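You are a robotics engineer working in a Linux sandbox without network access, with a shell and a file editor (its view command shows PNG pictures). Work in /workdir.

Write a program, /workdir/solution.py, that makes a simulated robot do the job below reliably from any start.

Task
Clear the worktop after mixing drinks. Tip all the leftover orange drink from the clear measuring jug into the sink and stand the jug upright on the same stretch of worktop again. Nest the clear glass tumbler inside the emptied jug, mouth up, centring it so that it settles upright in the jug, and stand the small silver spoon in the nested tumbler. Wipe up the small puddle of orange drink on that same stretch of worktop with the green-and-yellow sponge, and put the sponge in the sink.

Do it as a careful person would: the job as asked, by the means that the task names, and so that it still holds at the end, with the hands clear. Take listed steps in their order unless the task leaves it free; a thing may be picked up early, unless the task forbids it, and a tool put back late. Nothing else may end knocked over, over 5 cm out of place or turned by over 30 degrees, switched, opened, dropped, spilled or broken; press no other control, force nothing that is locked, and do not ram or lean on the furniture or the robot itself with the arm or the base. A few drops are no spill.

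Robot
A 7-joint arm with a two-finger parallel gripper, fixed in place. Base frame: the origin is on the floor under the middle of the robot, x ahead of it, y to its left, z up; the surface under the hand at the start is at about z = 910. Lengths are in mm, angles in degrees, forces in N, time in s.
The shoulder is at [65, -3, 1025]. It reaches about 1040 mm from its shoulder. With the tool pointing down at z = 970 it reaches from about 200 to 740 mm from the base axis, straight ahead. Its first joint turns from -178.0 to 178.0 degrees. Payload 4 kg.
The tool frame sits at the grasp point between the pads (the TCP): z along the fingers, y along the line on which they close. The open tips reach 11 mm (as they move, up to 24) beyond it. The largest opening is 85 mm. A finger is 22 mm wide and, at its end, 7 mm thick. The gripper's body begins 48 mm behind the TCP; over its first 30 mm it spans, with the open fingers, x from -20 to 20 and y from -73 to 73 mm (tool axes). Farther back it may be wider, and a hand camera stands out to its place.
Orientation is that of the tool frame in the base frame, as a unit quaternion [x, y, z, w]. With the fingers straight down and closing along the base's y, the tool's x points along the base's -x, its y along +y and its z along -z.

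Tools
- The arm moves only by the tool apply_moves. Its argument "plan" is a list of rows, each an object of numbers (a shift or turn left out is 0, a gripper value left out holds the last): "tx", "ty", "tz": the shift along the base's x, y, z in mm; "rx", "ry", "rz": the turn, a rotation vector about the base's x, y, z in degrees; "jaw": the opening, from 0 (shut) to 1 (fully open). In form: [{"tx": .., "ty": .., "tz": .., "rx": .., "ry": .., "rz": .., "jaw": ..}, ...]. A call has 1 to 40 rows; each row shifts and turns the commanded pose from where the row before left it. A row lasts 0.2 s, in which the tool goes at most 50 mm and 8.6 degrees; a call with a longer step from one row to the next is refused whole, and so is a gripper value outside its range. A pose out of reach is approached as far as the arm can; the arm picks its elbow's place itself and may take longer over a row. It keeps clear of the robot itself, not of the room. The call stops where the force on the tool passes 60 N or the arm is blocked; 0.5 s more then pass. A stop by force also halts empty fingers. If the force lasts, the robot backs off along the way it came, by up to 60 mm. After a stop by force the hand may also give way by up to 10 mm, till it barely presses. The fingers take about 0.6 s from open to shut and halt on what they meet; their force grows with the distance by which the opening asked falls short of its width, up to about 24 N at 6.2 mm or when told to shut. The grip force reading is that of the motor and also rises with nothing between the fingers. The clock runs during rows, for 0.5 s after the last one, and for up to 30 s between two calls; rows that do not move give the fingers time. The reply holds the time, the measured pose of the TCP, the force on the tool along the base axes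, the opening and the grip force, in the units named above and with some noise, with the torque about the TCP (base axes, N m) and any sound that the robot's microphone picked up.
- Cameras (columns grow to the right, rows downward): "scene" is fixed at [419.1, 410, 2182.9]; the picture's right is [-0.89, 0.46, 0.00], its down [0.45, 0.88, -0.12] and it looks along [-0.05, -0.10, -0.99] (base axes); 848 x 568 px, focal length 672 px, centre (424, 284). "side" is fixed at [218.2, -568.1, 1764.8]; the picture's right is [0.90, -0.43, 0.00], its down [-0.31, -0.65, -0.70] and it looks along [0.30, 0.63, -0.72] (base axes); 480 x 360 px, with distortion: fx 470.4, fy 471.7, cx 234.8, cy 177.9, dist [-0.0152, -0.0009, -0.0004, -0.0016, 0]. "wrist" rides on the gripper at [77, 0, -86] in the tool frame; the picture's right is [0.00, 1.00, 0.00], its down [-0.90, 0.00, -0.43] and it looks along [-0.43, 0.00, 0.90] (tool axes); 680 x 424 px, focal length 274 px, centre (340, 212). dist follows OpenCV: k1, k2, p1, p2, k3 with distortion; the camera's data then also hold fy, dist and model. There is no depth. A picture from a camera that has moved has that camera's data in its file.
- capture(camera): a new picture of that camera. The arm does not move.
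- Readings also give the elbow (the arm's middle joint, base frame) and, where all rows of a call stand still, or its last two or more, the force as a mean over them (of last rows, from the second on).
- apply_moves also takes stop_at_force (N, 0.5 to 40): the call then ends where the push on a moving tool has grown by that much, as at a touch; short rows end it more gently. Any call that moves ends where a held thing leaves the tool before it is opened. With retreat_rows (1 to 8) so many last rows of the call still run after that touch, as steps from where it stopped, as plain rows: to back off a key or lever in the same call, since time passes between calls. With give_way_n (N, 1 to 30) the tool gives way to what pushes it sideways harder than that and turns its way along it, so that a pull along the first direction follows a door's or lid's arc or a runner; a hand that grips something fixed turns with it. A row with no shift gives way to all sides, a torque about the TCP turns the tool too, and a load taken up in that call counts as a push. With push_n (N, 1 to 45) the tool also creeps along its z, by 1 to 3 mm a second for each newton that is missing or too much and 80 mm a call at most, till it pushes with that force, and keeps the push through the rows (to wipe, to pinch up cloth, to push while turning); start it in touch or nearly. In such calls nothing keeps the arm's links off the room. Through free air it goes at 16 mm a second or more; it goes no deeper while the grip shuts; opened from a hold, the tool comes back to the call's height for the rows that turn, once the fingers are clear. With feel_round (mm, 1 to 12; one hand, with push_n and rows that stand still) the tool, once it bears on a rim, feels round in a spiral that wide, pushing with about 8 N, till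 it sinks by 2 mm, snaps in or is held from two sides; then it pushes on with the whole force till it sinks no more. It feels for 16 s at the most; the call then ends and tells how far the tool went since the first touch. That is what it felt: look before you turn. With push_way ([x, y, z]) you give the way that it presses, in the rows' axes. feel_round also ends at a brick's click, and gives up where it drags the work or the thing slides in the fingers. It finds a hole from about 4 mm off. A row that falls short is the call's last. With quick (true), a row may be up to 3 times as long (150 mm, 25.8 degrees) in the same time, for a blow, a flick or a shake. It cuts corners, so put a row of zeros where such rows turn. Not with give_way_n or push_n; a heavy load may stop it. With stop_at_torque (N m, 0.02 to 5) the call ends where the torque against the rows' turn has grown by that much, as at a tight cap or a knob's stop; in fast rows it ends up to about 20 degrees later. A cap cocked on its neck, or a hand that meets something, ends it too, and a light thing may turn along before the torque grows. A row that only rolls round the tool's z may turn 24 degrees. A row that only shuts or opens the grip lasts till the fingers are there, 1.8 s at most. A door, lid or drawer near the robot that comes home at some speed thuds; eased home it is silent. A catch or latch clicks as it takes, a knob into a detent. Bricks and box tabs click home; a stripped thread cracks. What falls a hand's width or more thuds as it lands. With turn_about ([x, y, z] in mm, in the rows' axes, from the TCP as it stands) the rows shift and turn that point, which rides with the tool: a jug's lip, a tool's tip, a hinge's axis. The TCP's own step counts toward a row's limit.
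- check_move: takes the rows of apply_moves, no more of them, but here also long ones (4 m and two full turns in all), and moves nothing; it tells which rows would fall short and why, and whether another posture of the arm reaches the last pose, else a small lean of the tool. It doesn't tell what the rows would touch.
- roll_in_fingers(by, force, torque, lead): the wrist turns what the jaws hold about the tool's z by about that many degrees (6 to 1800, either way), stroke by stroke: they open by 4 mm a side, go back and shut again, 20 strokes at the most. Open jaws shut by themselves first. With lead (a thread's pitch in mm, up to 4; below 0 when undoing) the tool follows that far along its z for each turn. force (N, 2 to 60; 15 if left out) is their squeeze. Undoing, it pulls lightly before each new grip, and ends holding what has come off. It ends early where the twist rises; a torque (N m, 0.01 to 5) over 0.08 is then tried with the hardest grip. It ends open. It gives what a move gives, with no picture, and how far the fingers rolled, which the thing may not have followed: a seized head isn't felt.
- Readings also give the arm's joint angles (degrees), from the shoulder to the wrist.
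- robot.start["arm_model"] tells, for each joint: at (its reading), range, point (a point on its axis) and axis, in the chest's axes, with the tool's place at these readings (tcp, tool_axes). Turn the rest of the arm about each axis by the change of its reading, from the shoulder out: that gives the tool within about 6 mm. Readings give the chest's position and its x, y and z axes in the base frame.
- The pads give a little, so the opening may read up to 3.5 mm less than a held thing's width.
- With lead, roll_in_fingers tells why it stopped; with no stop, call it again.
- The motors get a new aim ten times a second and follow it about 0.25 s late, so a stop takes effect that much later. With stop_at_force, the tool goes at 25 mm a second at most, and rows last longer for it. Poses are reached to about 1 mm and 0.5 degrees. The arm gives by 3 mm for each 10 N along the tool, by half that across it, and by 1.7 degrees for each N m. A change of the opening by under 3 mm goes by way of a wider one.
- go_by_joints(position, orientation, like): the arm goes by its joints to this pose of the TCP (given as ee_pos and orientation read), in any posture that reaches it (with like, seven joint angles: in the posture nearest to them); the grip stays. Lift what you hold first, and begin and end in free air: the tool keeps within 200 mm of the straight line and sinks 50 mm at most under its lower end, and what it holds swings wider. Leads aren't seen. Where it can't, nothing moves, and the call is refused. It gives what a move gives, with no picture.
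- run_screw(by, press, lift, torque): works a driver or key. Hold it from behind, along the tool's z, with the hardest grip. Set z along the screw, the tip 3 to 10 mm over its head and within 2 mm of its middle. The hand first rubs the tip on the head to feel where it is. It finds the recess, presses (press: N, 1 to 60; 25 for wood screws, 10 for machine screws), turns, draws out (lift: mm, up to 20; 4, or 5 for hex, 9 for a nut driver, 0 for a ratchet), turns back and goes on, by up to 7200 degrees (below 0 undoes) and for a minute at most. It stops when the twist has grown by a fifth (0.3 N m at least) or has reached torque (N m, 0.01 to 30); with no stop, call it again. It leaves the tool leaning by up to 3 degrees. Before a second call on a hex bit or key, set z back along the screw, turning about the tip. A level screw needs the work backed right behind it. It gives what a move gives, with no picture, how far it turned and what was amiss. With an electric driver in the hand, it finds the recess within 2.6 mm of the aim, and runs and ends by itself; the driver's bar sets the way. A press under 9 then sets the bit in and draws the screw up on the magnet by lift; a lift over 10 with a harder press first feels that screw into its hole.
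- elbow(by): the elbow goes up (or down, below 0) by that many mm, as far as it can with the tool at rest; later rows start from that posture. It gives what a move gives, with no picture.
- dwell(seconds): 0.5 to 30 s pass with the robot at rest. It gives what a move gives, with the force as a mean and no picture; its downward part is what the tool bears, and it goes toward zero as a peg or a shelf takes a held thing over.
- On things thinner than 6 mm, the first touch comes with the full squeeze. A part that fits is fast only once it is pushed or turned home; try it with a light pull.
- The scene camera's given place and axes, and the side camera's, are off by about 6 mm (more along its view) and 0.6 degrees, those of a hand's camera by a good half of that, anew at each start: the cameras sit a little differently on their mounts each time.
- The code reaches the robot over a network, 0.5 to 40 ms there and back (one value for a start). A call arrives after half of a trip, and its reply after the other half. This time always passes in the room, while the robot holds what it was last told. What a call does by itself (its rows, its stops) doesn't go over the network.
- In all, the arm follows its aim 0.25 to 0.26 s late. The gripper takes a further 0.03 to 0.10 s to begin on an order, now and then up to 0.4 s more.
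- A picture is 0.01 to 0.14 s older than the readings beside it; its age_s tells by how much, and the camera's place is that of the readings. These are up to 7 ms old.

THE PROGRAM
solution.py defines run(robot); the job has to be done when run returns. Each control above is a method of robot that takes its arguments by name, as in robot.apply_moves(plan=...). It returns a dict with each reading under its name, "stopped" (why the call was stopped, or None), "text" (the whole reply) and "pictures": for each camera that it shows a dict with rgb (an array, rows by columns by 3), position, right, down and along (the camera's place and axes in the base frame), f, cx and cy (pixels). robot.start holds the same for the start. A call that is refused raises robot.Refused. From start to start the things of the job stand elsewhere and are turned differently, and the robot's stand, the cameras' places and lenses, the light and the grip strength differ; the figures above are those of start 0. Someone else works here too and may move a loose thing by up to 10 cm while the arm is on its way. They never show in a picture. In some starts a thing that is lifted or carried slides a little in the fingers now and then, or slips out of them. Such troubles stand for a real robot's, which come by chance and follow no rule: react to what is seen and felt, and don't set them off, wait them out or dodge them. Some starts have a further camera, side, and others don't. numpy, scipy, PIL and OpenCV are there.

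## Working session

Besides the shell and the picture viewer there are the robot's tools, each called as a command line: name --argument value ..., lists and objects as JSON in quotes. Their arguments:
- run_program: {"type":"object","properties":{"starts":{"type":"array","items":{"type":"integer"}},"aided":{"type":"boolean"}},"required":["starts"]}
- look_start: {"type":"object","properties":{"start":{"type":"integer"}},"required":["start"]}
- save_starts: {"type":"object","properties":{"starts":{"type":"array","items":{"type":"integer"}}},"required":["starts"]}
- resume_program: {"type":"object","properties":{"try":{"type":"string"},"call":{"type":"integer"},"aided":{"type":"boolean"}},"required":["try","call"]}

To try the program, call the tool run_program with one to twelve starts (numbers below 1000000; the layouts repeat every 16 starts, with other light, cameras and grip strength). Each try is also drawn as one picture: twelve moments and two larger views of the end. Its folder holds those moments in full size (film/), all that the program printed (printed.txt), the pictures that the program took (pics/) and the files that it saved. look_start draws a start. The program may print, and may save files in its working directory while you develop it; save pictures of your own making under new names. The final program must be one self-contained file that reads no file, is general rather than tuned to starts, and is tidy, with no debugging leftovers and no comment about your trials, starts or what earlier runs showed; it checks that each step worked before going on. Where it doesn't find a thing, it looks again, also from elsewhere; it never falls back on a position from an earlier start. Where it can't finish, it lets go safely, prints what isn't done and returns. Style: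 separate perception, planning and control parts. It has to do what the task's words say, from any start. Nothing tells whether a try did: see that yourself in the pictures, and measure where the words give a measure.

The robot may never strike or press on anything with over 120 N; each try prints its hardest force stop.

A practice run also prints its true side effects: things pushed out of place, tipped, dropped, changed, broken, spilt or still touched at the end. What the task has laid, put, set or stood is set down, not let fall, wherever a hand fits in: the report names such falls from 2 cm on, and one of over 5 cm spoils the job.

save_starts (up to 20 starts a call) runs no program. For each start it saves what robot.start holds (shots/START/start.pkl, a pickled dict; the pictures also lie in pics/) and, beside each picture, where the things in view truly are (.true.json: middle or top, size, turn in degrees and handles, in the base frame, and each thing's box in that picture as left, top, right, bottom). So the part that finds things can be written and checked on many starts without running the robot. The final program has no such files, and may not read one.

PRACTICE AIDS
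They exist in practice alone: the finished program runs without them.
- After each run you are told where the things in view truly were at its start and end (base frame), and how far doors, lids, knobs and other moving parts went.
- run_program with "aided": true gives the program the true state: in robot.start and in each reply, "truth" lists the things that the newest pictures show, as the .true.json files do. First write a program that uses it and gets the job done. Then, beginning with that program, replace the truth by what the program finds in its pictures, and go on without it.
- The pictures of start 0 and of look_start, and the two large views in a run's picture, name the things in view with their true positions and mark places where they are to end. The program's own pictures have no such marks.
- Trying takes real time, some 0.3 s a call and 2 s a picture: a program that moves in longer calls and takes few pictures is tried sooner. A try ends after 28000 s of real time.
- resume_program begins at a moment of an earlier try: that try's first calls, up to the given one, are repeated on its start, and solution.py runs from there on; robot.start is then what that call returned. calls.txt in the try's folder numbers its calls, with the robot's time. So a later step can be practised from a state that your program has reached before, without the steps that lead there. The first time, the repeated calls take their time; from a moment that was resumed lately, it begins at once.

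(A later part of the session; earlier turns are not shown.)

```bash
cd /workdir && cat src/c3_outlines.py src/c4_checks.py src/e_control.py
```

```text
def lines(flat, seen, cell):
    """Thin bright lines: their strength, and its parts along twice their direction."""
    grey = blur_where(log_grey(flat), seen, 1.1 / cell)
    xx, xy, yy = (-cv2.Sobel(grey, cv2.CV_32F, *order, ksize=3) for order in ((2, 0), (1, 1), (0, 2)))
    return levelled(np.dstack([0.5 * (xx + yy), xx - yy, 2 * xy]), seen, cell, 0.02)


def streaks(flat, seen, cell):
    """Fine lines, bright or dark, in the channels of `lines`."""
    x, y = (cv2.Sobel(blur(log_grey(flat), 0.6), cv2.CV_32F, *order, ksize=3) for order in ((1, 0), (0, 1)))
    xx, xy, yy = (blur(product, 0.8 / cell) for product in (x * x, x * y, y * y))
    return np.dstack([0.0 * x, xx - yy, 2 * xy]) * (shrink(seen, 2) / (xx + yy + 0.02))[..., None]


def glass_rim(flat, seen, cell):
    """Dark lines, with glints on them or not."""
    return 0.75 * streaks(flat, seen, cell) - 0.8 * lines(flat, seen, cell)


def contours(flat, seen, cell):
    """Steps in any colour and either way, in the channels of `lines`."""
    smooth = np.log(blur(flat, 1.1 / cell) + 12.0)
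    x, y = (cv2.Sobel(smooth, cv2.CV_32F, *order, ksize=3) for order in ((1, 0), (0, 1)))
    xx, xy, yy = (product.mean(-1) for product in (x * x, x * y, y * y))
    cue = np.dstack([0.0 * xx, xx - yy, 2 * xy]) / np.sqrt(xx + yy + 1e-6)[..., None]
    return levelled(cue, np.ones_like(seen), cell, 0.05) * seen[..., None]


def edges(image, seen, cell):
    """Steps up to something brighter."""
    smooth = blur_where(image, seen, 1.1 / cell)
    return levelled(np.dstack([cv2.Sobel(smooth, cv2.CV_32F, *order, ksize=3) for order in ((1, 0), (0, 1))]),
                    seen, cell, 0.1)


def levelled(cue, seen, cell, floor):
    """Evens a cue out, so that glare counts no more than a faint but clear line."""
    power = (cue ** 2).sum(-1)
    scale = np.sqrt(0.5 * power + 0.5 * blur_where(power, seen, 5.0 / cell) + floor ** 2)
    return cue * (shrink(seen, 2) / scale)[..., None]


def greenness(flat):
    return np.log(flat[..., 1] + 8.0) - np.log(np.maximum(flat[..., 0], flat[..., 2]) + 8.0)


def silver_edges(flat, seen, cell):
    """Steps up to something bright that is not wood."""
    green = greenness(blur(flat, 1.2 / cell))
    wood = opened(green < np.median(green[seen]) - 0.08, round(3.0 / cell)) if seen.any() else seen
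    return edges(np.log(flat[..., 1] + 12.0) + 2.0 * greenness(flat), seen, cell) * ~grown(wood, round(5.0 / cell))[..., None]


@dataclass
class Outline:
    """A closed curve on a thing, and the cue by which it shows. It looks the same again after a
    turn by `period`, and is tried in turns of `step`."""
    points: np.ndarray
    cue: callable
    step: float = 1.0
    period: float = 1.0
    weights: np.ndarray = 1.0


def resampled(corners, spacing=2.0):
    corners = np.concatenate([corners, corners[:1]])
    run = np.concatenate([[0.0], np.cumsum(np.linalg.norm(np.diff(corners, axis=0), axis=1))])
    marks = np.linspace(0.0, run[-1], int(run[-1] / spacing), endpoint=False)
    return np.column_stack([np.interp(marks, run, column) for column in corners.T])


def mirrored(half):
    half = np.array(half, float)
    return resampled(np.concatenate([half, half[::-1][1:-1] * [1, -1, 1]]))


def rim(height, angles, radii):
    around = np.arange(0.0, 181.0, 2.0)
    return mirrored(np.interp(around, angles, radii)[:, None] * heading(around) + height * UP)


OUTLINES = {
    "jug": Outline(rim(JUG_HEIGHT - 0.5, [0, 4, 8, 12, 16, 20, 24, 28, 36, 45],
                       [70.7, 69.4, 66.9, 64.7, 62.9, 61.6, 60.5, 59.7, 59.1, 58.8]),
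                   lines, 12.0, 360.0),
    "tumbler": Outline(rim(TUMBLER_HEIGHT - 0.5, [0], [38.4]), glass_rim),
    "spoon": Outline(mirrored([(94.5, 0, 13), (93, 6, 13), (88, 12, 13), (80, 16.5, 13), (71, 19, 13), (62, 19.7, 13),
                               (53, 18.5, 13), (45, 15, 13), (39, 9.5, 13), (35, 4.5, 13), (27, 3.5, 13.5),
                               (0, 3.8, 11.5), (-26, 4.6, 7.5), (-57, 5.6, 4), (-89, 6, 2), (-93, 4, 2), (-94.5, 0, 2)]),
                     silver_edges, 3.0, 360.0),
    "sponge": Outline(mirrored(np.array([(1, 0, 1), (1, 0.85, 1), (0.9, 1, 1), (-0.9, 1, 1), (-1, 0.85, 1), (-1, 0, 1)])
                               * SPONGE_SIZE * [0.5, 0.5, 1.0]),
                      lambda flat, *rest: edges(np.clip(greenness(flat), 0.05, 0.4) * 2.0, *rest), 6.0, 180.0)}

SPOON_EDGE = OUTLINES["spoon"].points

# What shows of a thing in the fingers: outline, mm to a pixel, weight.
IN_HAND = {"jug": [(OUTLINES["jug"], 0.6, 1.0),
                   (Outline(rim(8.0, [0], [48.5]), lambda flat, *rest: -edges(log_grey(flat), *rest)), 0.45, 0.5)],
           "tumbler": [(Outline(rim(TUMBLER_HEIGHT - 0.5, [0], [38.9]), glass_rim), 0.35, 1.0),
                       (Outline(rim(TUMBLER_FLOOR, [0], [32.5]), streaks), 0.6, 1.0)],
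           "spoon": [(Outline(SPOON_EDGE, contours, weights=np.where(np.abs(SPOON_EDGE[:, 0] + 27.5) > 60.5, 1.0, 0.25)),
                      0.8, 1.0)]}


@dataclass
class Layer:
    """A cue over a raster, where the raster can be trusted, and how points in the room fall on it."""
    cue: np.ndarray
    seen: np.ndarray
    project: callable


def picture_layer(view, outline, cell):
    """The cue in the picture itself, whose pixels are about `cell` wide on the thing."""
    return Layer(outline.cue(view.rgb, view.clear > 0, cell), shrink(view.clear, 2).astype(np.float32), view.project)


def flat_layer(view, outline, grid, z, where=True):
    flat, seen = view.flatten(grid, z)
    seen &= where

    def project(points):
        rays = points - view.place
        return grid.index(view.place + rays * (z - view.place[2]) / np.minimum(rays[..., 2:], -1.0))

    return Layer(outline.cue(flat, seen, grid.cell), shrink(seen, 2).astype(np.float32), project)


def wanted(cells, channels):
    """What a cue's channels should be along a closed curve: for edges two, for lines three."""
    along = np.roll(cells, -1, -2) - np.roll(cells, 1, -2)
    clockwise = (cells[..., 0] * along[..., 1]).sum(-1)[..., None] < 0
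    y, x = np.moveaxis(along, -1, 0) * np.where(clockwise, -1.0, 1.0) / (np.linalg.norm(along, axis=-1) + 1e-6)
    return np.stack([-x, y] if channels == 2 else [0.9 + 0 * x, 0.9 * (x * x - y * y), -1.8 * x * y], -1)


def likeness(outline, layers, poses):
    """By how many standard deviations the outline matches better than by chance, in each pose."""
    weights = np.broadcast_to(outline.weights, len(outline.points)).astype(np.float32)
    points, match, seen = apply(poses, outline.points), 0.0, 0.3 * weights @ weights
    for layer in layers:
        cells = layer.project(points).astype(np.float32)
        match = match + (sample(layer.cue, cells, 0.0) * wanted(cells, layer.cue.shape[-1])).sum(-1) @ weights
        seen = seen + sample(layer.seen, cells, 0.0) @ weights ** 2
    return match / np.sqrt(0.5 * seen)


def sweep(outline, layers, grid, level, count):
    """The best few poses on a level, apart from one another, out of all on the raster."""
    side = int(np.abs(outline.points[:, :2]).max() * 1.2 / grid.cell) + 1
    cue = sum(layer.cue for layer in layers) / np.sqrt(sum(layer.seen for layer in layers) + 0.3)[..., None]
    best, yaws = np.full(cue.shape[:2], -np.inf, np.float32), np.zeros(cue.shape[:2])
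    cue = np.pad(cue, ((side, side), (side, side), (0, 0)))
    for yaw in np.arange(0.0, outline.period, outline.step):
        cells = apply(spin(z=yaw), outline.points)[:, :2] / grid.cell + side
        kernel = np.zeros((2 * side + 1, 2 * side + 1, cue.shape[-1]), np.float32)
        kernel[tuple(np.rint(cells).astype(int).T[::-1])] = wanted(cells, cue.shape[-1])
        scores = cv2.matchTemplate(cue, kernel, cv2.TM_CCORR)
        yaws[scores > best], best = yaw, np.maximum(scores, best)
    for _ in range(count):
        row, column = np.unravel_index(np.argmax(best), best.shape)
        yield pose(grid.place(column, row, level)) @ spin(z=yaws[row, column])
        cv2.circle(best, (int(column), int(row)), 10, -1e9, -1)


def find(name, views, kitchen, centre, half, expected=None, raised=0.0):
    """The pose and the score of the best match for an upright thing within about `half` of a point.
    A match at the expected pose, or else turned as expected, is preferred to one that is only a little better."""
    outline, level = OUTLINES[name], kitchen[2, 3] + raised
    grid, z = Grid.around(centre, half + 60.0, 1.2), level + outline.points[:, 2].mean()
    where = on_stone(kitchen, grid.points(z), 3.0) if name == "spoon" else True
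    layers = [flat_layer(view, outline, grid, z, where) for view in views]
    twist = outline.step / 3.0 if outline.period > outline.step else 0.0

    def polish(start):
        return climb(lambda poses: likeness(outline, layers, poses), start, [1.2, 1.2, 0, 0, 0, twist])

    found, score = max(map(polish, sweep(outline, layers, grid, level, 5)), key=lambda result: result[1])
    if expected is None:
        return found, score
    yaw = bearing(expected[:3, 0])
    for start in (expected, found):
        kept, kept_score = polish(pose(at_height(start[:3, 3], level)) @ spin(z=yaw))
        if kept_score > score - 2.5 and apart(kept, found) > 25.0 or kept_score >= score:
            return kept, kept_score
    return found @ spin(z=outline.period * np.round((yaw - bearing(found[:3, 0])) / outline.period)), score


def find_in_hand(name, view, tool, grasp):
    """How a thing sits in the fingers now, which it may have slid and turned between; and the score."""
    if name == "spoon":
        view = copy(view)
        view.correct(view.fix, margin=1)
    pinch = shift(z=fingertip(view.opening) - 5.0)
    pads = tool @ pinch
    parts = [(outline, [picture_layer(view, outline, cell)], weight) for outline, cell, weight in IN_HAND[name]]

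    def score(poses):
        slid = inverse(pads) @ poses @ grasp @ pinch
        doubt = np.linalg.norm(slid[..., :3, 3] * [1, 3, 12 if name == "spoon" else 1], axis=-1) \
            + np.linalg.norm(turn_vector(slid[..., :3, :3]) * [2, 1, 2], axis=-1)
        return sum(weight * likeness(outline, layers, poses) for outline, layers, weight in parts) - doubt / 25.0

    x, z, angle = combinations(np.arange(-16.0, 17.0, 2.0), np.arange(-6.0, 23.0, 2.0), np.arange(-30.0, 31.0, 2.0))
    slides, thing = pads @ shift(x, 0.0, z) @ spin(y=angle), inverse(grasp @ pinch)
    starts = [pads, *slides[np.argsort(-score(slides @ thing))[:8]]]
    held, best = max((climb(score, start, np.ones(6), thing, reach=1, rounds=6, shrinking=1.25)
                      for start in starts), key=lambda result: result[1])
    return inverse(held) @ tool, best


# The least score that proves a thing: in the survey's views, and in one view from close by.
SURE_IN_SURVEY = {"jug": 18.0, "tumbler": 14.0, "spoon": 22.0, "sponge": 15.0}
SURE_IN_ONE_VIEW = {"jug": 10.5, "tumbler": 11.0, "spoon": 17.0, "sponge": 10.0}
SURE_WHERE_EXPECTED = 7.0
# For a thing in the fingers: the least score, and the least change of its hold that the camera can tell.
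SURE_IN_HAND = {"jug": (7.0, 20.0), "tumbler": (7.0, 12.0), "spoon": (5.3, 20.0)}


def find_things(views, scene, kitchen, known):
    """All that the survey's views show; what they don't show is None. A puddle stays where it is known to be."""
    things = Things(kitchen, puddle=known.puddle, puddle_radius=known.puddle_radius)
    for name, least in SURE_IN_SURVEY.items():
        place, score = find(name, views, kitchen, apply(kitchen, MIDDLE), 380.0)
        if score > least:
            setattr(things, name, place)
    if things.jug is not None and (things.tumbler is None or np.linalg.norm((things.tumbler - things.jug)[:2, 3]) < 30.0):
        things.tumbler, things.nested = None, find_nested(views, things)
        things.spoon_stands = things.nested is not None and things.spoon is None and spoon_stands(views, things)
    if things.puddle is None:
        things.puddle, things.puddle_radius = find_puddle(views, things)
    things.bystanders = find_bystanders([*views, scene], things)
    return things


def find_again(name, view, things):
    """The pose of a thing near where it was, from one view; or None."""
    expected = getattr(things, name)
    place, score = find(name, [view], things.kitchen, expected[:3, 3], 120.0, expected)
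    unmoved = np.linalg.norm((place - expected)[:2, 3]) < 8.0 and abs(wrap(bearing(place[:3, 0]) - bearing(expected[:3, 0]))) < 10.0
    if score < (SURE_WHERE_EXPECTED if unmoved else SURE_IN_ONE_VIEW[name]):
        return None
    # One view tells little of how the jug is turned.
    return pose(place[:3, 3], expected[:3, :3]) if unmoved and name == "jug" else place


def changed_hold(name, view, tool, grasp):
    """The new grasp, if the view shows that the thing has slid in the fingers; or None."""
    if name not in SURE_IN_HAND:
        return None
    (found, score), (least_score, least_change) = find_in_hand(name, view, tool, grasp), SURE_IN_HAND[name]
    return found if score > least_score and apart(inverse(found), inverse(grasp)) > least_change else None


def find_nested(views, things):
    """Where in the jug's frame the tumbler stands upright on the jug's floor, or None."""
    place, score = find("tumbler", views, things.kitchen, things.jug[:3, 3], 20.0, raised=JUG_FLOOR)
    nested = inverse(things.jug) @ place
    return nested if score > SURE_IN_ONE_VIEW["tumbler"] and np.hypot(*nested[:2, 3]) < 20.0 else None


def drink_left(view, jug):
    """How much redder the jug's floor is than its walls."""
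    ring = heading(np.arange(0, 360, 6.0))
    redness = np.where(view.clear > 0, -greenness(blur(view.rgb, 1.5)), np.nan)
    floor, walls = (sample(redness, view.project(apply(jug, np.concatenate([r * ring + z * UP for r, z in rings]))))
                    for rings in ([(r, 6.0) for r in (15, 25, 33, 40)], [(53.0, 50.0), (55.0, 80.0)]))
    return np.nanpercentile(floor, 75) - np.nanmedian(walls)


def standing_spoon(views, things):
    """The score of the best match for a spoon's handle that leans out of the nested tumbler."""
    handle = Outline(SPOON_EDGE[SPOON_EDGE[:, 0] < 30.0], streaks)
    layers = [picture_layer(view, handle, 0.8) for view in views]
    yaw, lean, aside, roll = combinations(np.arange(0, 360, 3.0), np.arange(20.0, 36.0, 3.0), [-8.0, 0.0, 8.0], [0.0, 90.0, 180.0])
    poses = things.jug @ things.nested @ shift(z=TUMBLER_FLOOR) @ spin(z=yaw) @ shift(20.0, aside) \
        @ spin(y=90.0 - lean) @ spin(x=roll) @ shift(-SPOON_LENGTH / 2, 0.0, -8.0)
    return likeness(handle, layers, poses).max()


def spoon_stands(views, things):
    return standing_spoon(views, things) > 6.0


def sponge_in_sink(view, kitchen):
    return find("sponge", [view], kitchen, kitchen[:3, 3], 200.0, raised=-SINK_DEPTH)[1] > SURE_IN_ONE_VIEW["sponge"]


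def puddle_left(views, things):
    """The most that any spot of the puddle's place is more amber than the stone round it, in all views."""
    grid = Grid.around(things.puddle[:3, 3], things.puddle_radius + 35.0, 2.0)
    points = grid.points(things.level)
    out = np.linalg.norm(points - things.puddle[:3, 3], axis=-1) - things.puddle_radius
    free = on_stone(things.kitchen, points, 4.0) & ~footprints(things, grid, 8.0)
    tinges = []
    for view in views:
        flat, seen = view.flatten(grid, things.level)
        amber, around = tints(flat, stone_colour(view, things.kitchen))[1], seen & free & (out > 3.0)
        tinges.append(np.where(seen, amber - (np.median(amber[around]) if around.any() else 0.0), np.nan))
    tinge = np.nan_to_num(np.fmin.reduce(tinges)) * (free & (out < 10.0))
    return blur(tinge.astype(np.float32), 2.5).max()


# =============================================================================================
# Control
# =============================================================================================

WIDTHS = {"jug": (1.5, 10.0), "tumbler": (72.0, 82.5), "spoon": (1.5, 15.0), "sponge": (40.0, 60.0)}     # when held


class Trouble(Exception):
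    """A step did not go as planned; the job looks again and retries it."""


class Arm:
    """The robot's controls. Rows are relative, so the commanded pose is kept here as `aim`.
    `held` names the thing in the fingers, and `grasp` is the tool's pose in that thing's frame."""

    def __init__(self, robot):
        self.robot = robot
        self.reading = robot.start
        self.aim = self.pose
        self.held, self.grasp = None, np.eye(4)

    @property
    def pose(self):
        return pose(self.reading["ee_pos"], Rotation.from_quat(self.reading["orientation"]).as_matrix())

    @property
    def joints(self):
        return np.array(self.reading["joint angles"])

    @property
    def opening(self):
        return min(self.reading["grip_width"], FULLY_OPEN)

    def grips(self, name):
        return WIDTHS[name][0] < self.opening < WIDTHS[name][1] and self.reading["grasp_force"] > 2.0

    def command(self, control, aim, **arguments):
        """Gives an order that should leave the tool at `aim`. Returns why it didn't, or None."""
        try:
            self.reading = control(**arguments)
        except self.robot.Refused as refusal:
            raise Trouble(refusal) from None
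        why = self.reading["stopped"] or ("the arm fell short" if apart(aim, self.pose) > 20.0 else None)
        self.aim = self.pose if why else aim
        if self.held and not self.grips(self.held):
            name, self.held = self.held, None
            raise Trouble(f"the {name} slipped out of the fingers")
        return why

    @staticmethod
    def step(a, b):
        return np.concatenate([b[:3, 3] - a[:3, 3], turn_vector(b[:3, :3] @ a[:3, :3].T)])

    def follow(self, path, speed=120.0, turning=30.0, rest=2, **options):
        """Leads the tool through the poses, then rests for some rows. Returns why it stopped early, or None."""
        stops = [self.aim]
        for goal in np.reshape(path, (-1, 4, 4)):
            step = self.step(stops[-1], goal)
            seconds = max(np.linalg.norm(step[:3]) / speed, np.linalg.norm(step[3:]) / turning)
            stops += list(between(stops[-1], goal, max(1, int(np.ceil(seconds / 0.2 - 0.05)))))
        stops += [stops[-1]] * rest
        for first in range(0, len(stops) - 1, 40):
            part = stops[first:first + 41]
            rows = [dict(zip(("tx", "ty", "tz", "rx", "ry", "rz"), self.step(a, b).tolist()))
                    for a, b in zip(part, part[1:])]
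            why = self.command(self.robot.apply_moves, part[-1], plan=rows, **options)
            if why:
                return why
        return None

    def go(self, path, **how):
        """Like follow, for moves that nothing should stop."""
        why = self.follow(path, **how)
        if why:
            raise Trouble(why)

    def feel(self, path, force, speed=25.0):
        """Moves slowly through the poses till something is touched. Tells whether anything was."""
        why = self.follow(path, speed=speed, rest=0, stop_at_force=force)
        if why and "the force on the tool" not in why:
            raise Trouble(why)
        return why is not None

    def lower(self, path, force, beyond=15.0, speed=12.0):
        """Feels its way down a path, slowest at the end, and a little beyond that.
        Returns how far over the path's end the tool has come to rest."""
        *way, end = np.reshape(path, (-1, 4, 4))
        if not self.feel([*way, shift(z=12.0) @ end], force):
            self.feel(shift(z=-beyond) @ end, force, speed)
        return self.pose[2, 3] - end[2, 3]

    def back_along(self, path):
        """From wherever on a path the tool is, back to its start."""
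        self.go(path[max(np.argmin(apart(path, self.aim)) - 1, 0)::-1], speed=60.0)

    @contextmanager
    def retracing(self, path):
        """Where the work along a path meets trouble, the tool first goes back to the path's start."""
        try:
            yield
        except Trouble:
            self.back_along(path)
            raise

    def swing(self, goal, joints):
        """Goes to a pose by the joints."""
        why = self.command(self.robot.go_by_joints, goal, position=goal[:3, 3].tolist(), like=joints.tolist(),
                           orientation=Rotation.from_matrix(goal[:3, :3]).as_quat().tolist())
        if why:
            raise Trouble(why)

    def rest(self, seconds):
        self.command(self.robot.dwell, self.aim, seconds=seconds)

    def set_fingers(self, opening):
        self.command(self.robot.apply_moves, self.aim, plan=[{"jaw": opening / FULLY_OPEN}])
        self.rest(0.5)

    def close_on(self, name, place):
        self.set_fingers(SPONGE_SQUEEZE if name == "sponge" else 0.0)
        if not self.grips(name):
            self.set_fingers(OPENINGS[name])
            raise Trouble(f"the fingers missed the {name}")
        grasp = inverse(place) @ self.aim
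        self.held, self.grasp = name, squared(grasp) if name in ("spoon", "sponge") else grasp

    def let_go(self):
        name, self.held = self.held, None
        self.set_fingers(OPENINGS[name])

    def unwedge(self, name):
        """Fingers that could not open in a narrow place close a little, so as not to lift what is round them.
        If the thing has not come free, they hold it again."""
        if self.opening < OPENINGS[name] - 1.5:
            self.set_fingers(WIDTHS[name][0] - 1.0)
            self.held = name if self.grips(name) else None

    def picture(self, camera):
        return self.robot.capture(camera=camera)["pictures"][camera]
```

```bash
cd /workdir && cat src/d_steps.py
```

```text
OPENINGS = {"jug": 34.0, "tumbler": FULLY_OPEN, "spoon": 30.0, "sponge": FULLY_OPEN}     # on the way in
TUMBLER_BITE = 14.0                 # how far the fingertips reach down the tumbler when it is nested
SPOON_TIP = np.array([SPOON_LENGTH / 2, 0.0, 8.0])
SPONGE_SQUEEZE = 44.0
POUR_ANGLE = 108.0
CLEAR_HEIGHT = 230.0                # over everything on the worktop
HOPELESS = 10.0                     # the badness of a step that has no plan
STANDOFF = 60.0                     # the hand stops this far from a thing for a last look
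NO_BALLS = np.zeros((0, 4))


def backed_off(tools, distance):
    """The tool drawn back from a grasp, half along its fingers and half upward."""
    return pose(unit(UP - tools[..., :3, 2]) * distance) @ tools


def jug_grasps():
    """Pinches of the rim, clear of the spout and the handle, leaning along the rim; and their costs."""
    around, side, tilt = combinations([s * a for a in range(60, 151, 15) for s in (-1, 1)], [-90, 90],
                                      [0.0, 15.0, 30.0, 40.0])
    grasps = spin(z=around) @ shift(JUG_RIM - 1.6, 0, JUG_HEIGHT) @ spin(y=JUG_FLARE) @ shift(z=tilt / 5.0 - 22.0) \
        @ hand_down(side, tilt) @ shift(z=-8.0)
    return grasps, 0.25 * (tilt / 40.0) ** 2 + 0.2 * ((np.abs(around) - 130.0) / 70.0) ** 2


def tumbler_grasps(tilts=(0.0, 10.0), bite=TUMBLER_BITE):
    """Across the rim, from above or leaning."""
    yaw, tilt = combinations(np.arange(0, 360, 10.0), tilts)
    return shift(z=TUMBLER_HEIGHT) @ hand_down(yaw, tilt) @ shift(z=bite - fingertip(2 * TUMBLER_RIM)), tilt / 60.0


def spoon_grasps(tilts=(0.0, 10.0, 20.0), rolls=(0.0, -7.0, 7.0), hold=-40.0):
    """Across the handle where it has risen off the worktop, which the fingertips' lowest corner touches.
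    The camera sees more of the spoon from the bowl's side."""
    side, tilt, roll, skew = combinations([0.0, 180.0], tilts, rolls, [0.0, -10.0, 10.0])
    low = 11.0 * np.abs(np.sin(np.radians(tilt))) + 10.0 * np.abs(np.sin(np.radians(roll)))
    grasps = shift(x=hold, z=low) @ spin(x=roll) @ spin(z=skew) @ spin(y=-tilt) @ hand_down(side) \
        @ shift(z=-fingertip(OPENINGS["spoon"]))
    return grasps, 0.3 * ((tilt - 7.0) / 15.0) ** 2 + (roll / 14.0) ** 2 + np.abs(skew) / 30.0 + side / 300.0


def sponge_grasps():
    """Across its width, with a good part of it left under the fingertips."""
    side, tilt, roll, skew = combinations([0.0, 180.0], [0.0, 10.0, 20.0, 30.0, 40.0, 48.0],
                                          [0.0, -8.0, 8.0], [0.0, -10.0, 10.0, -18.0, 18.0])
    low = 11.0 * np.sin(np.radians(tilt)) + 30.0 * np.abs(np.sin(np.radians(roll)))
    grasps = shift(z=9.0 + low) @ spin(x=roll) @ hand_down(side + skew, tilt) @ shift(z=-fingertip(SPONGE_SQUEEZE))
    return grasps, (tilt / 50.0) ** 2 + np.abs(roll) / 16.0 + (skew / 20.0) ** 2


def squared(grasp):
    """The grasp of a straight-sided thing once the closing fingers have turned it square to them, and centred it."""
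    x, y, _ = apply(grasp, [0.0, 0.0, fingertip(0.0)])
    return shift(x) @ spin(z=-wrap(2.0 * bearing(grasp[:3, 1]) - 180.0) / 2.0) @ shift(-x, -y) @ grasp


def gather(picks):
    """Last poses, grasps, last postures and badnesses of some picks, as arrays."""
    return [np.array(column) for column in zip(*[(p.path[-1], p.grasp, p.joints[-1], p.badness) for p in picks])]


class Planner:
    """Chooses views, grasps and paths. The path of a pick is: standoff, grasp, then the lift."""

    def __init__(self, start):
        self.kinematics = Kinematics(start)

    def judge(self, things, opening, load=None, without=(), **options):
        return Judge(self.kinematics, Room(things, (load, *without)), opening, load, **options)

    def outward(self, point):
        return bearing(np.asarray(point) - self.kinematics.shoulder)

    def reach(self, point):
        return np.linalg.norm((np.asarray(point) - self.kinematics.shoulder)[..., :2], axis=-1)

    # ---- Looking and travelling

    def view(self, things, load, grasp, target, distance, roll=0.0, lean=0.0, high=6.0, aside=0.0):
        """A pose from which the hand camera sees the target, `high` degrees over the picture's middle
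        and `aside` of it. The line of sight leans outward by about `lean`; the picture's top is
        about `roll` from outward."""
        leans, rolls, more = combinations(np.arange(-30, 51, 5.0), np.arange(-90, 91, 15.0), [0.0, 50.0, 100.0])
        tools = pose(target) @ spin(z=self.outward(target)) @ spin(y=-leans) @ shift(z=distance + more) \
            @ spin(z=rolls) @ spin(x=aside) @ hand_down(0.0, CAMERA_PITCH - high) @ pose(-CAMERA_ON_TOOL)
        cost = np.abs(leans - lean) / 60.0 + np.abs(rolls - roll) / 300.0 + more / 150.0
        return self.judge(things, FULLY_OPEN, load, load_on_worktop=False).best(chain(tools), cost, grasp=grasp)[0]

    def way_up(self, things, tool, posture, opening):
        """Up over everything, drawing the empty hand in as far as the arm's reach asks."""
        draw, rise = np.arange(0.0, 241.0, 60.0), max(things.level + CLEAR_HEIGHT - tool[2, 3], 0.0)
        tops = pose(rise * UP - draw[:, None] * heading(self.outward(tool[:3, 3]))) @ tool
        return self.judge(things, opening).best(between(tool, tops, 4), draw / 300.0, posture)[0]

    def route(self, things, start, goal, opening, load=None, grasp=np.eye(4)):
        """Postures, not far apart, that lead from one posture to another clear of the room."""
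        kinematics = self.kinematics
        ends = kinematics.frames(np.stack([start, goal]))[2]
        up, back = combinations([0.0, 70.0, 140.0, 210.0], [0.0, 80.0, 160.0, 240.0])
        offsets = up[:, None] * UP - back[:, None] * heading(self.outward(ends[:, :3, 3]))[:, None]
        raised = np.broadcast_to(np.stack([start, goal])[:, None], (2, len(up), 7))
        for part in (0.33, 0.67, 1.0):
            raised = kinematics.track(raised, pose(part * offsets) @ ends[:, None], 3)
        first, second = combinations(np.arange(len(up)), np.arange(len(up)))
        stops = np.stack(np.broadcast_arrays(start, raised[0, first], raised[1, second], goal), 1)
        legs = [a[:, None] + np.linspace(0, 1, n)[:, None] * (b - a)[:, None]
                for a, b, n in zip(np.moveaxis(stops, 1, 0), np.moveaxis(stops, 1, 0)[1:], (4, 14, 4))]
        q = np.concatenate(legs, 1)
        within = (np.minimum(raised - kinematics.low, kinematics.high - raised).min(-1) > 0.5) | (up + back == 0.0)
        usable = within[0, first] & within[1, second]
        badness = (up + back)[first] + (up + back)[second] + 60.0 * (first > 0) + 60.0 * (second > 0)
        # The robot guards itself against its mast, so that may be passed more closely.
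        for without, least in (((), 1.0), (("mast",), 18.0)):
            judge = self.judge(things, opening, load, without, load_on_worktop=False)
            gap = np.minimum(*judge.gaps(q, np.broadcast_to(grasp, (len(q), 4, 4))))
            at_ends = min(gap[0, 0], gap[0, -1]) - 2.0
            usable &= gap.min(-1) > min(at_ends, least)
            badness += 30.0 * np.maximum(min(at_ends, 40.0) - gap.min(-1), 0.0)
        if not usable.any():
            raise NoPlan("no clear route")
        k = np.argmin(np.where(usable, badness, np.inf))
        stops = stops[k, [True, first[k] > 0, second[k] > 0, True]]
        return [a + t * (b - a) for a, b in zip(stops, stops[1:])
                for t in np.linspace(0, 1, int(np.abs(b - a).max() / 55.0) + 2)[1:]]

    # ---- Taking things

    def picks(self, things, name, grasps, cost, lift, count):
        if getattr(things, name) is None:
            raise NoPlan(f"the {name} is missing")
        tools = getattr(things, name) @ grasps
        inward = -heading(self.outward(tools[:, :3, 3]))
        paths = chain(backed_off(tools, STANDOFF), tools, shift(z=15.0) @ tools, pose(lift * (UP + 0.3 * inward)) @ tools)
        return self.judge(things, OPENINGS[name], without=[name]).best(paths, cost, grasp=grasps, count=count)

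    def jug_picks(self, things):
        """Good picks of the jug that differ from one another."""
        grasps, cost = jug_grasps()
        k, rise, draw = combinations(np.arange(len(grasps)), [45.0, 125.0], [0.0, 50.0, 100.0, 160.0])
        tools = things.jug @ grasps[k]
        lifted = pose(rise[:, None] * UP - draw[:, None] * heading(self.outward(things.jug[:3, 3]))) @ tools
        clear = shift(z=20.0) @ tools
        paths = chain(backed_off(tools, 0.9 * STANDOFF), tools, clear, between(clear, lifted, 3))
        distinct = {}
        for pick in self.judge(things, OPENINGS["jug"], "jug").best(
                paths, cost[k] + draw / 800.0 + rise / 600.0, grasp=grasps[k], count=150):
            distinct.setdefault((k[pick.index], rise[pick.index]), pick)
        return list(distinct.values())[:36]

    def with_route(self, things, name, picks, posture):
        """Those of the picks that the arm can get to from a posture."""
        found = []
        for pick in picks:
            with suppress(NoPlan):
                self.route(things, posture, pick.joints[0], OPENINGS[name])
                found.append(pick)
        if not found:
            raise NoPlan(f"no clear route to the {name}")
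        return found

    def pick_for_use(self, things, name, posture=None):
        """The pick that suits the thing's step best; its badness takes in that of the step."""
        if name == "jug":
            picks, use = self.jug_picks(things), self.pour
        elif name == "tumbler":
            picks, use = self.picks(things, name, *tumbler_grasps(), 25.0, 16), self.nest
        elif name == "spoon":
            picks, use = self.picks(things, name, *spoon_grasps(), 70.0, 12), self.stand
        else:
            picks, use = self.picks(things, name, *sponge_grasps(), 60.0, 10), self.wipe
        if posture is not None:
            picks = self.with_route(things, name, picks, posture)
        plan = use(things, *gather(picks))
        return replace(picks[plan.index], badness=plan.badness)

    def picks_to_fetch(self, things, name):
        """Picks that need only serve to bring the thing to a better place."""
        if name == "jug":
            return self.jug_picks(things)[:12]
        if name == "tumbler":
            return self.picks(things, name, *tumbler_grasps((0.0, 10.0, 20.0, 30.0, 37.0, 45.0), 22.0), 30.0, 12)
        if name == "spoon":
            return self.picks(things, name, *spoon_grasps(np.arange(-30, 41, 10.0), np.arange(-14, 15, 7.0), 0.0), 40.0, 12)
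        raise NoPlan(f"the {name} is out of reach")

    def pick(self, things, name, posture, patience):
        """The pick for a thing's step; or, where that is worse than `patience` or cannot be had, a
        pick to fetch it first. Tells which of the two it is."""
        direct = None
        with suppress(NoPlan):
            direct = self.pick_for_use(things, name, posture)
        if direct is None or direct.badness > patience:
            with suppress(NoPlan):
                for pick in self.with_route(things, name, self.picks_to_fetch(things, name), posture)[:4]:
                    with suppress(NoPlan):
                        plan = self.bring_near(things, name, pick.path[-1], pick.grasp, pick.joints[-1])
                        if plan.badness + pick.badness < (direct.badness if direct else HOPELESS):
                            return pick, False
        if direct is None:
            raise NoPlan(f"the hand cannot get at the {name}")
        return direct, True

    # ---- Setting things down

    def places(self, things, name, space=NO_BALLS):
        """Poses on the worktop for a thing, within easy reach and out of the way, also of the balls
        `space`; and their costs. The best come first."""
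        x, y, across = combinations(np.arange(SINK_PLATE[1] + 60.0, FAR_END - 60.0, 20.0),
                                    np.arange(FRONT_EDGE + 65.0, BACK_WALL - 60.0, 20.0),
                                    [-120.0, -90.0, -60.0, 60.0, 90.0, 120.0] if name == "jug" else range(0, 360, 30))
        spots = apply(things.kitchen, np.stack([x, y, 0 * x], -1))
        near = self.reach(spots) < 640.0
        spots, across = spots[near], across[near]
        places, posts = pose(spots) @ spin(z=self.outward(spots) + across), np.array(POSTS[name], float)
        centres = apply(places, posts[:, :1] * [1, 0, 0])
        local = apply(inverse(things.kitchen), centres)
        inside = (np.minimum(local[..., 1] - FRONT_EDGE, local[..., 0] - SINK_PLATE[1] + 25.0) - posts[:, 1]).min(-1)
        beside = Room(things, [name]).gap(centres + 5.0 * UP, posts[:, 1], worktop=False)
        dry = np.full(len(places), 99.0)
        if things.puddle is not None:
            dry = (np.linalg.norm(centres - things.puddle[:3, 3], axis=-1) - posts[:, 1]).min(-1) - things.puddle_radius
        out = np.linalg.norm(centres[:, :, None, :2] - space[:, :2], axis=-1) - posts[:, 1:2]
        above = np.maximum(space[:, 2] - things.level - posts[:, 2:], 0.0)
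        free = (np.hypot(np.maximum(out, 0.0), above) - space[:, 3]).min((1, 2), initial=99.0)
        cost = sum(np.maximum(1.0 - room, 0.0) ** 2 for room in (free / 35.0, beside / 55.0, inside / 60.0, dry / 35.0)) \
            + (np.maximum(self.reach(spots) - 500.0, 0) / 110.0) ** 2
        cost = np.where((inside > 20.0) & (beside > 10.0) & (dry > 8.0), cost, np.inf)
        if not np.isfinite(cost).any():
            raise NoPlan(f"no place for the {name}")
        keep = np.argsort(cost)[:min(np.isfinite(cost).sum(), 400)]
        return places[keep], cost[keep]

    def set_down(self, things, name, tool, grasp, posture, space, outlook):
        """The way of a held thing to a place that leaves a good outlook; the last pose stands it there."""
        places, cost = self.places(things, name, space)
        held = tool @ inverse(grasp)
        k, way, rise, draw = combinations(np.arange(len(places)), [-360.0, 0.0, 360.0], [40.0, 125.0, 175.0], [0.0, 80.0])
        swing = wrap(bearing(places[k, :3, 0]) - bearing(held[:3, 0])) + way
        keep = (np.abs(swing) < 270.0) & ((rise > 100.0) | (draw == 0.0))
        k, swing, rise, draw = k[keep], swing[keep], rise[keep], draw[keep]
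        start = pose(at_height(held[:3, 3], things.level) + rise[:, None] * UP
                     - draw[:, None] * heading(self.outward(held[:3, 3]))) @ spin(z=bearing(held[:3, 0]))
        travel = carry(start, places[k, :3, 3] + rise[:, None] * UP, swing, 8)
        paths = chain(start, travel, shift(z=20.0) @ places[k], places[k]) @ grasp
        cost = cost[k] + np.abs(swing) / 900.0 + rise / 600.0 + draw / 800.0
        judge, plans = self.judge(things, OPENINGS[name], name), []
        for group in sorted(set(zip(rise, draw))):
            among = np.flatnonzero((rise == group[0]) & (draw == group[1]))
            with suppress(NoPlan):
                plans += judge.best(paths[among], cost[among], posture, grasp, count=40)
        rated = []
        for plan in sorted(plans, key=lambda plan: plan.badness):
            if len(rated) == 10 or any(other.badness < plan.badness + 0.6 for other in rated):
                break
            if all(np.abs(other.path[-1] - plan.path[-1])[:3].dot([50, 50, 0, 1]).max() > 50.0 for other in rated):
                then = replace(things, **{name: plan.path[-1] @ inverse(grasp)})
                rated.append(replace(plan, badness=plan.badness + outlook(then)))
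        if not rated:
            raise NoPlan(f"no place for the {name}")
        return min(rated, key=lambda plan: plan.badness)

    def effort(self, things, name, may_fetch=False):
        """How hard the step with this thing will be."""
        if getattr(things, name) is None or name == "sponge" and things.puddle is None:
            return 0.0
        with suppress(NoPlan):
            return self.pick_for_use(things, name).badness
        with suppress(NoPlan):
            if may_fetch:
                fetching = 1.0 + self.picks_to_fetch(things, name)[0].badness
                return fetching + self.effort(replace(things, **{name: self.places(things, name)[0][0]}), name)
        return HOPELESS

    def outlook(self, things):
        """How hard the later steps will be with the jug where it is, or a little farther off."""
        things = replace(things, jug=pose(8.0 * heading(self.outward(things.jug[:3, 3]))) @ things.jug)
        nested = replace(things, tumbler=None, nested=np.eye(4))
        return self.effort(things, "tumbler", True) + self.effort(nested, "spoon", True) \
            + self.effort(replace(nested, spoon=None), "sponge")

    def bring_near(self, things, name, tool, grasp, posture):
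        """To where the thing can be taken anew for its step."""
        return self.set_down(things, name, tool, grasp, posture, NO_BALLS, lambda then: self.effort(then, name))

    def stand_jug(self, things, name, tool, grasp, posture):
        """To where the tumbler and the spoon go in well, and the jug is not in the hand's way."""
        bare, space = replace(things, jug=None), [NO_BALLS]
        if things.puddle is not None:
            space.append(np.append(things.puddle[:3, 3] + 100.0 * UP, things.puddle_radius + 70.0)[None])
        for other, grasps in (("tumbler", tumbler_grasps()), ("spoon", spoon_grasps()), ("sponge", sponge_grasps())):
            with suppress(NoPlan):
                posture_there = self.picks(bare, other, *grasps, 40.0, 1)[0].joints[1]
                space.append(np.column_stack(self.judge(bare, OPENINGS[other]).body(posture_there)[:2]))
        return self.set_down(things, name, tool, grasp, posture, np.concatenate(space), self.outlook)

    # ---- The steps. Each takes ways of holding its thing, as `gather` gives them, and returns the
    # ---- best plan; the plan's index tells which of these ways it starts from.

    def pour(self, things, tools, grasps, postures, cost):
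        """Ten poses lead over the sink; the rest tip the jug about its spout."""
        k, swing, x, height = combinations(np.arange(len(tools)), np.arange(-240, 241, 15.0), [10.0, 95.0],
                                           [55.0, 100.0, 135.0])
        jugs = (tools @ inverse(grasps))[k]
        yaw = bearing(jugs[:, :3, 0]) + swing
        lip = apply(things.kitchen, np.stack([x, 0 * x - 50.0, height], -1)) - 25.0 * heading(yaw)
        high = lip * [1, 1, 0] + (jugs[:, 2, 3] + JUG_HEIGHT)[:, None] * UP
        angles = np.linspace(0.0, POUR_ANGLE, 9)[1:]
        lips = high[:, None] + np.minimum(angles / 65.0, 1.0)[:, None] * (lip - high)[:, None]
        tipping = pose(lips) @ spin(z=yaw)[:, None] @ spin(y=angles) @ shift(-JUG_SPOUT, 0.0, -JUG_HEIGHT)
        travel = carry(pose(jugs[:, :3, 3]) @ spin(z=yaw - swing), high - JUG_SPOUT * heading(yaw) - JUG_HEIGHT * UP, swing, 10)
        plan = self.judge(things, 6.0, "jug", load_on_worktop=False).best(
            chain(travel, tipping) @ grasps[k][:, None], cost[k] + np.abs(swing) / 900.0 + (height / 180.0) ** 2,
            postures[k], grasps[k])[0]
        return replace(plan, index=k[plan.index])

    def nest(self, things, tools, grasps, postures, cost):
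        """Nine poses lead up and over the jug; the rest down into it, a finger on the spout's side."""
        k, side, way, draw, lean = combinations(np.arange(len(tools)), [-90.0, 90.0], [-360.0, 0.0, 360.0],
                                                [0.0, 70.0, 140.0], [0.0, 10.0])
        swing = wrap(bearing(things.jug[:3, 0]) + side - bearing(np.cross(UP, tools[k, :3, 1]))) + way
        keep = np.abs(swing) < 200.0
        k, swing, draw, lean = k[keep], swing[keep], draw[keep], lean[keep]
        held, height = tools[k] @ inverse(grasps[k]), things.level + JUG_HEIGHT + 22.0
        raised = pose(held[:, :3, 3] * [1, 1, 0] + height * UP - draw[:, None] * heading(self.outward(held[:, :3, 3]))) \
            @ spin(z=bearing(held[:, :3, 0]))
        travel = carry(raised, at_height(things.jug[:3, 3], height), swing, 6)
        down = between(travel[:, -1], shift(z=things.level + JUG_FLOOR + 40.0 - height) @ travel[:, -1], 4)
        rims = chain(between(held, raised, 3), travel, down) @ shift(z=TUMBLER_HEIGHT)
        share = np.array([0.33, 0.67] + [1.0] * 7 + [0.7, 0.35, 0.0, 0.0])
        rims[..., :3, :3] = turn((lean[:, None] * share)[..., None] * heading(self.outward(rims[..., :3, 3]) - 90.0)) \
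            @ rims[..., :3, :3]
        paths = rims @ shift(z=-TUMBLER_HEIGHT) @ grasps[k][:, None]
        cost = cost[k] + np.abs(swing) / 600.0 + draw / 800.0 + lean / 25.0
        # The descent into the jug is close by design; only the way there must keep clear of it.
        outside = self.judge(things, FULLY_OPEN, "tumbler").best(paths[:, :9], cost, postures[k], grasps[k], count=40)
        chosen = [plan.index for plan in outside]
        plan = self.judge(things, FULLY_OPEN, without=["jug", "tumbler"]).best(
            paths[chosen], [plan.badness for plan in outside], postures[k][chosen], grasps[k][chosen])[0]
        return replace(plan, index=k[chosen[plan.index]])

    def stand(self, things, tools, grasps, postures, cost):
        """The spoon, bowl down and leaning away from the hand, from over the jug to the tumbler's floor."""
        k, yaw, lean = combinations(np.arange(len(grasps)), np.arange(0, 360, 15.0), [8.0, 14.0, 20.0])
        floor = at_height((things.jug @ things.nested)[:3, 3], things.level + JUG_FLOOR + TUMBLER_FLOOR)
        standing = pose(floor) @ spin(z=yaw) @ shift(x=0.6 * lean) @ spin(y=90.0 - lean) @ pose(-SPOON_TIP) @ grasps[k]
        entering = pose(TUMBLER_HEIGHT * UP - 0.5 * lean[:, None] * heading(yaw)) @ standing
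        paths = chain(shift(z=JUG_HEIGHT + 10.0 - TUMBLER_HEIGHT) @ entering, entering, between(entering, standing, 2))
        wall = [(*point[:2], 3.0, JUG_HEIGHT) for point in apply(things.jug, JUG_RIM * heading(np.arange(0, 360, 15.0)))]
        wall += [(*apply(things.jug, [x, 0, 0])[:2], radius, top) for x, radius, top in POSTS["jug"][1:]]
        judge = self.judge(replace(things, bystanders=things.bystanders + wall), OPENINGS["spoon"], without=["spoon", "jug"])
        plan = judge.best(paths, cost[k] + (20.0 - lean) / 60.0, grasp=grasps[k])[0]
        return replace(plan, index=k[plan.index])

    def wipe(self, things, tools, grasps, postures, cost):
        """The sponge over the puddle, on it, and at the ends of two strokes that cross there."""
        if things.puddle is None:
            raise NoPlan("the puddle is missing")
        k, yaw = combinations(np.arange(len(grasps)), np.arange(0, 360, 15.0))
        middle, half = pose(things.puddle[:3, 3]) @ spin(z=yaw), things.puddle_radius + 15.0
        ends = [middle @ shift(x, y) for x, y in ((0.0, half), (0.0, -half), (half - 15.0, 0.0), (15.0 - half, 0.0))]
        paths = chain(shift(z=90.0) @ middle, middle, *ends) @ grasps[k][:, None]
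        turning = np.abs(self.kinematics.elbow_up(paths[:, 0])[0] - postures[k]).max(-1)
        plan = self.judge(things, SPONGE_SQUEEZE, "sponge").best(paths, cost[k] + turning / 1500.0, grasp=grasps[k])[0]
        return replace(plan, index=k[plan.index])

    def into_sink(self, things, grasp, posture):
        """The sponge from over the sink down to its floor, beside the drain."""
        x, y, yaw = combinations([-110.0, -60.0, 0.0, 60.0, 110.0], [-70.0, -35.0, 0.0, 35.0], np.arange(0, 360, 15.0))
        lying = things.kitchen @ shift(x, y, -SINK_DEPTH) @ spin(z=yaw) @ grasp
        above = shift(z=SINK_DEPTH + 70.0) @ lying
        cost = np.maximum(1 - np.hypot(x, y) / 100.0, 0) ** 2 + np.hypot(x - 80.0, y + 35.0) / 1500.0 \
            + np.abs(self.kinematics.elbow_up(above)[0] - posture).max(-1) / 1500.0
        return self.judge(things, FULLY_OPEN, "sponge").best(chain(above, between(above, lying, 5)), cost, grasp=grasp)[0]
```

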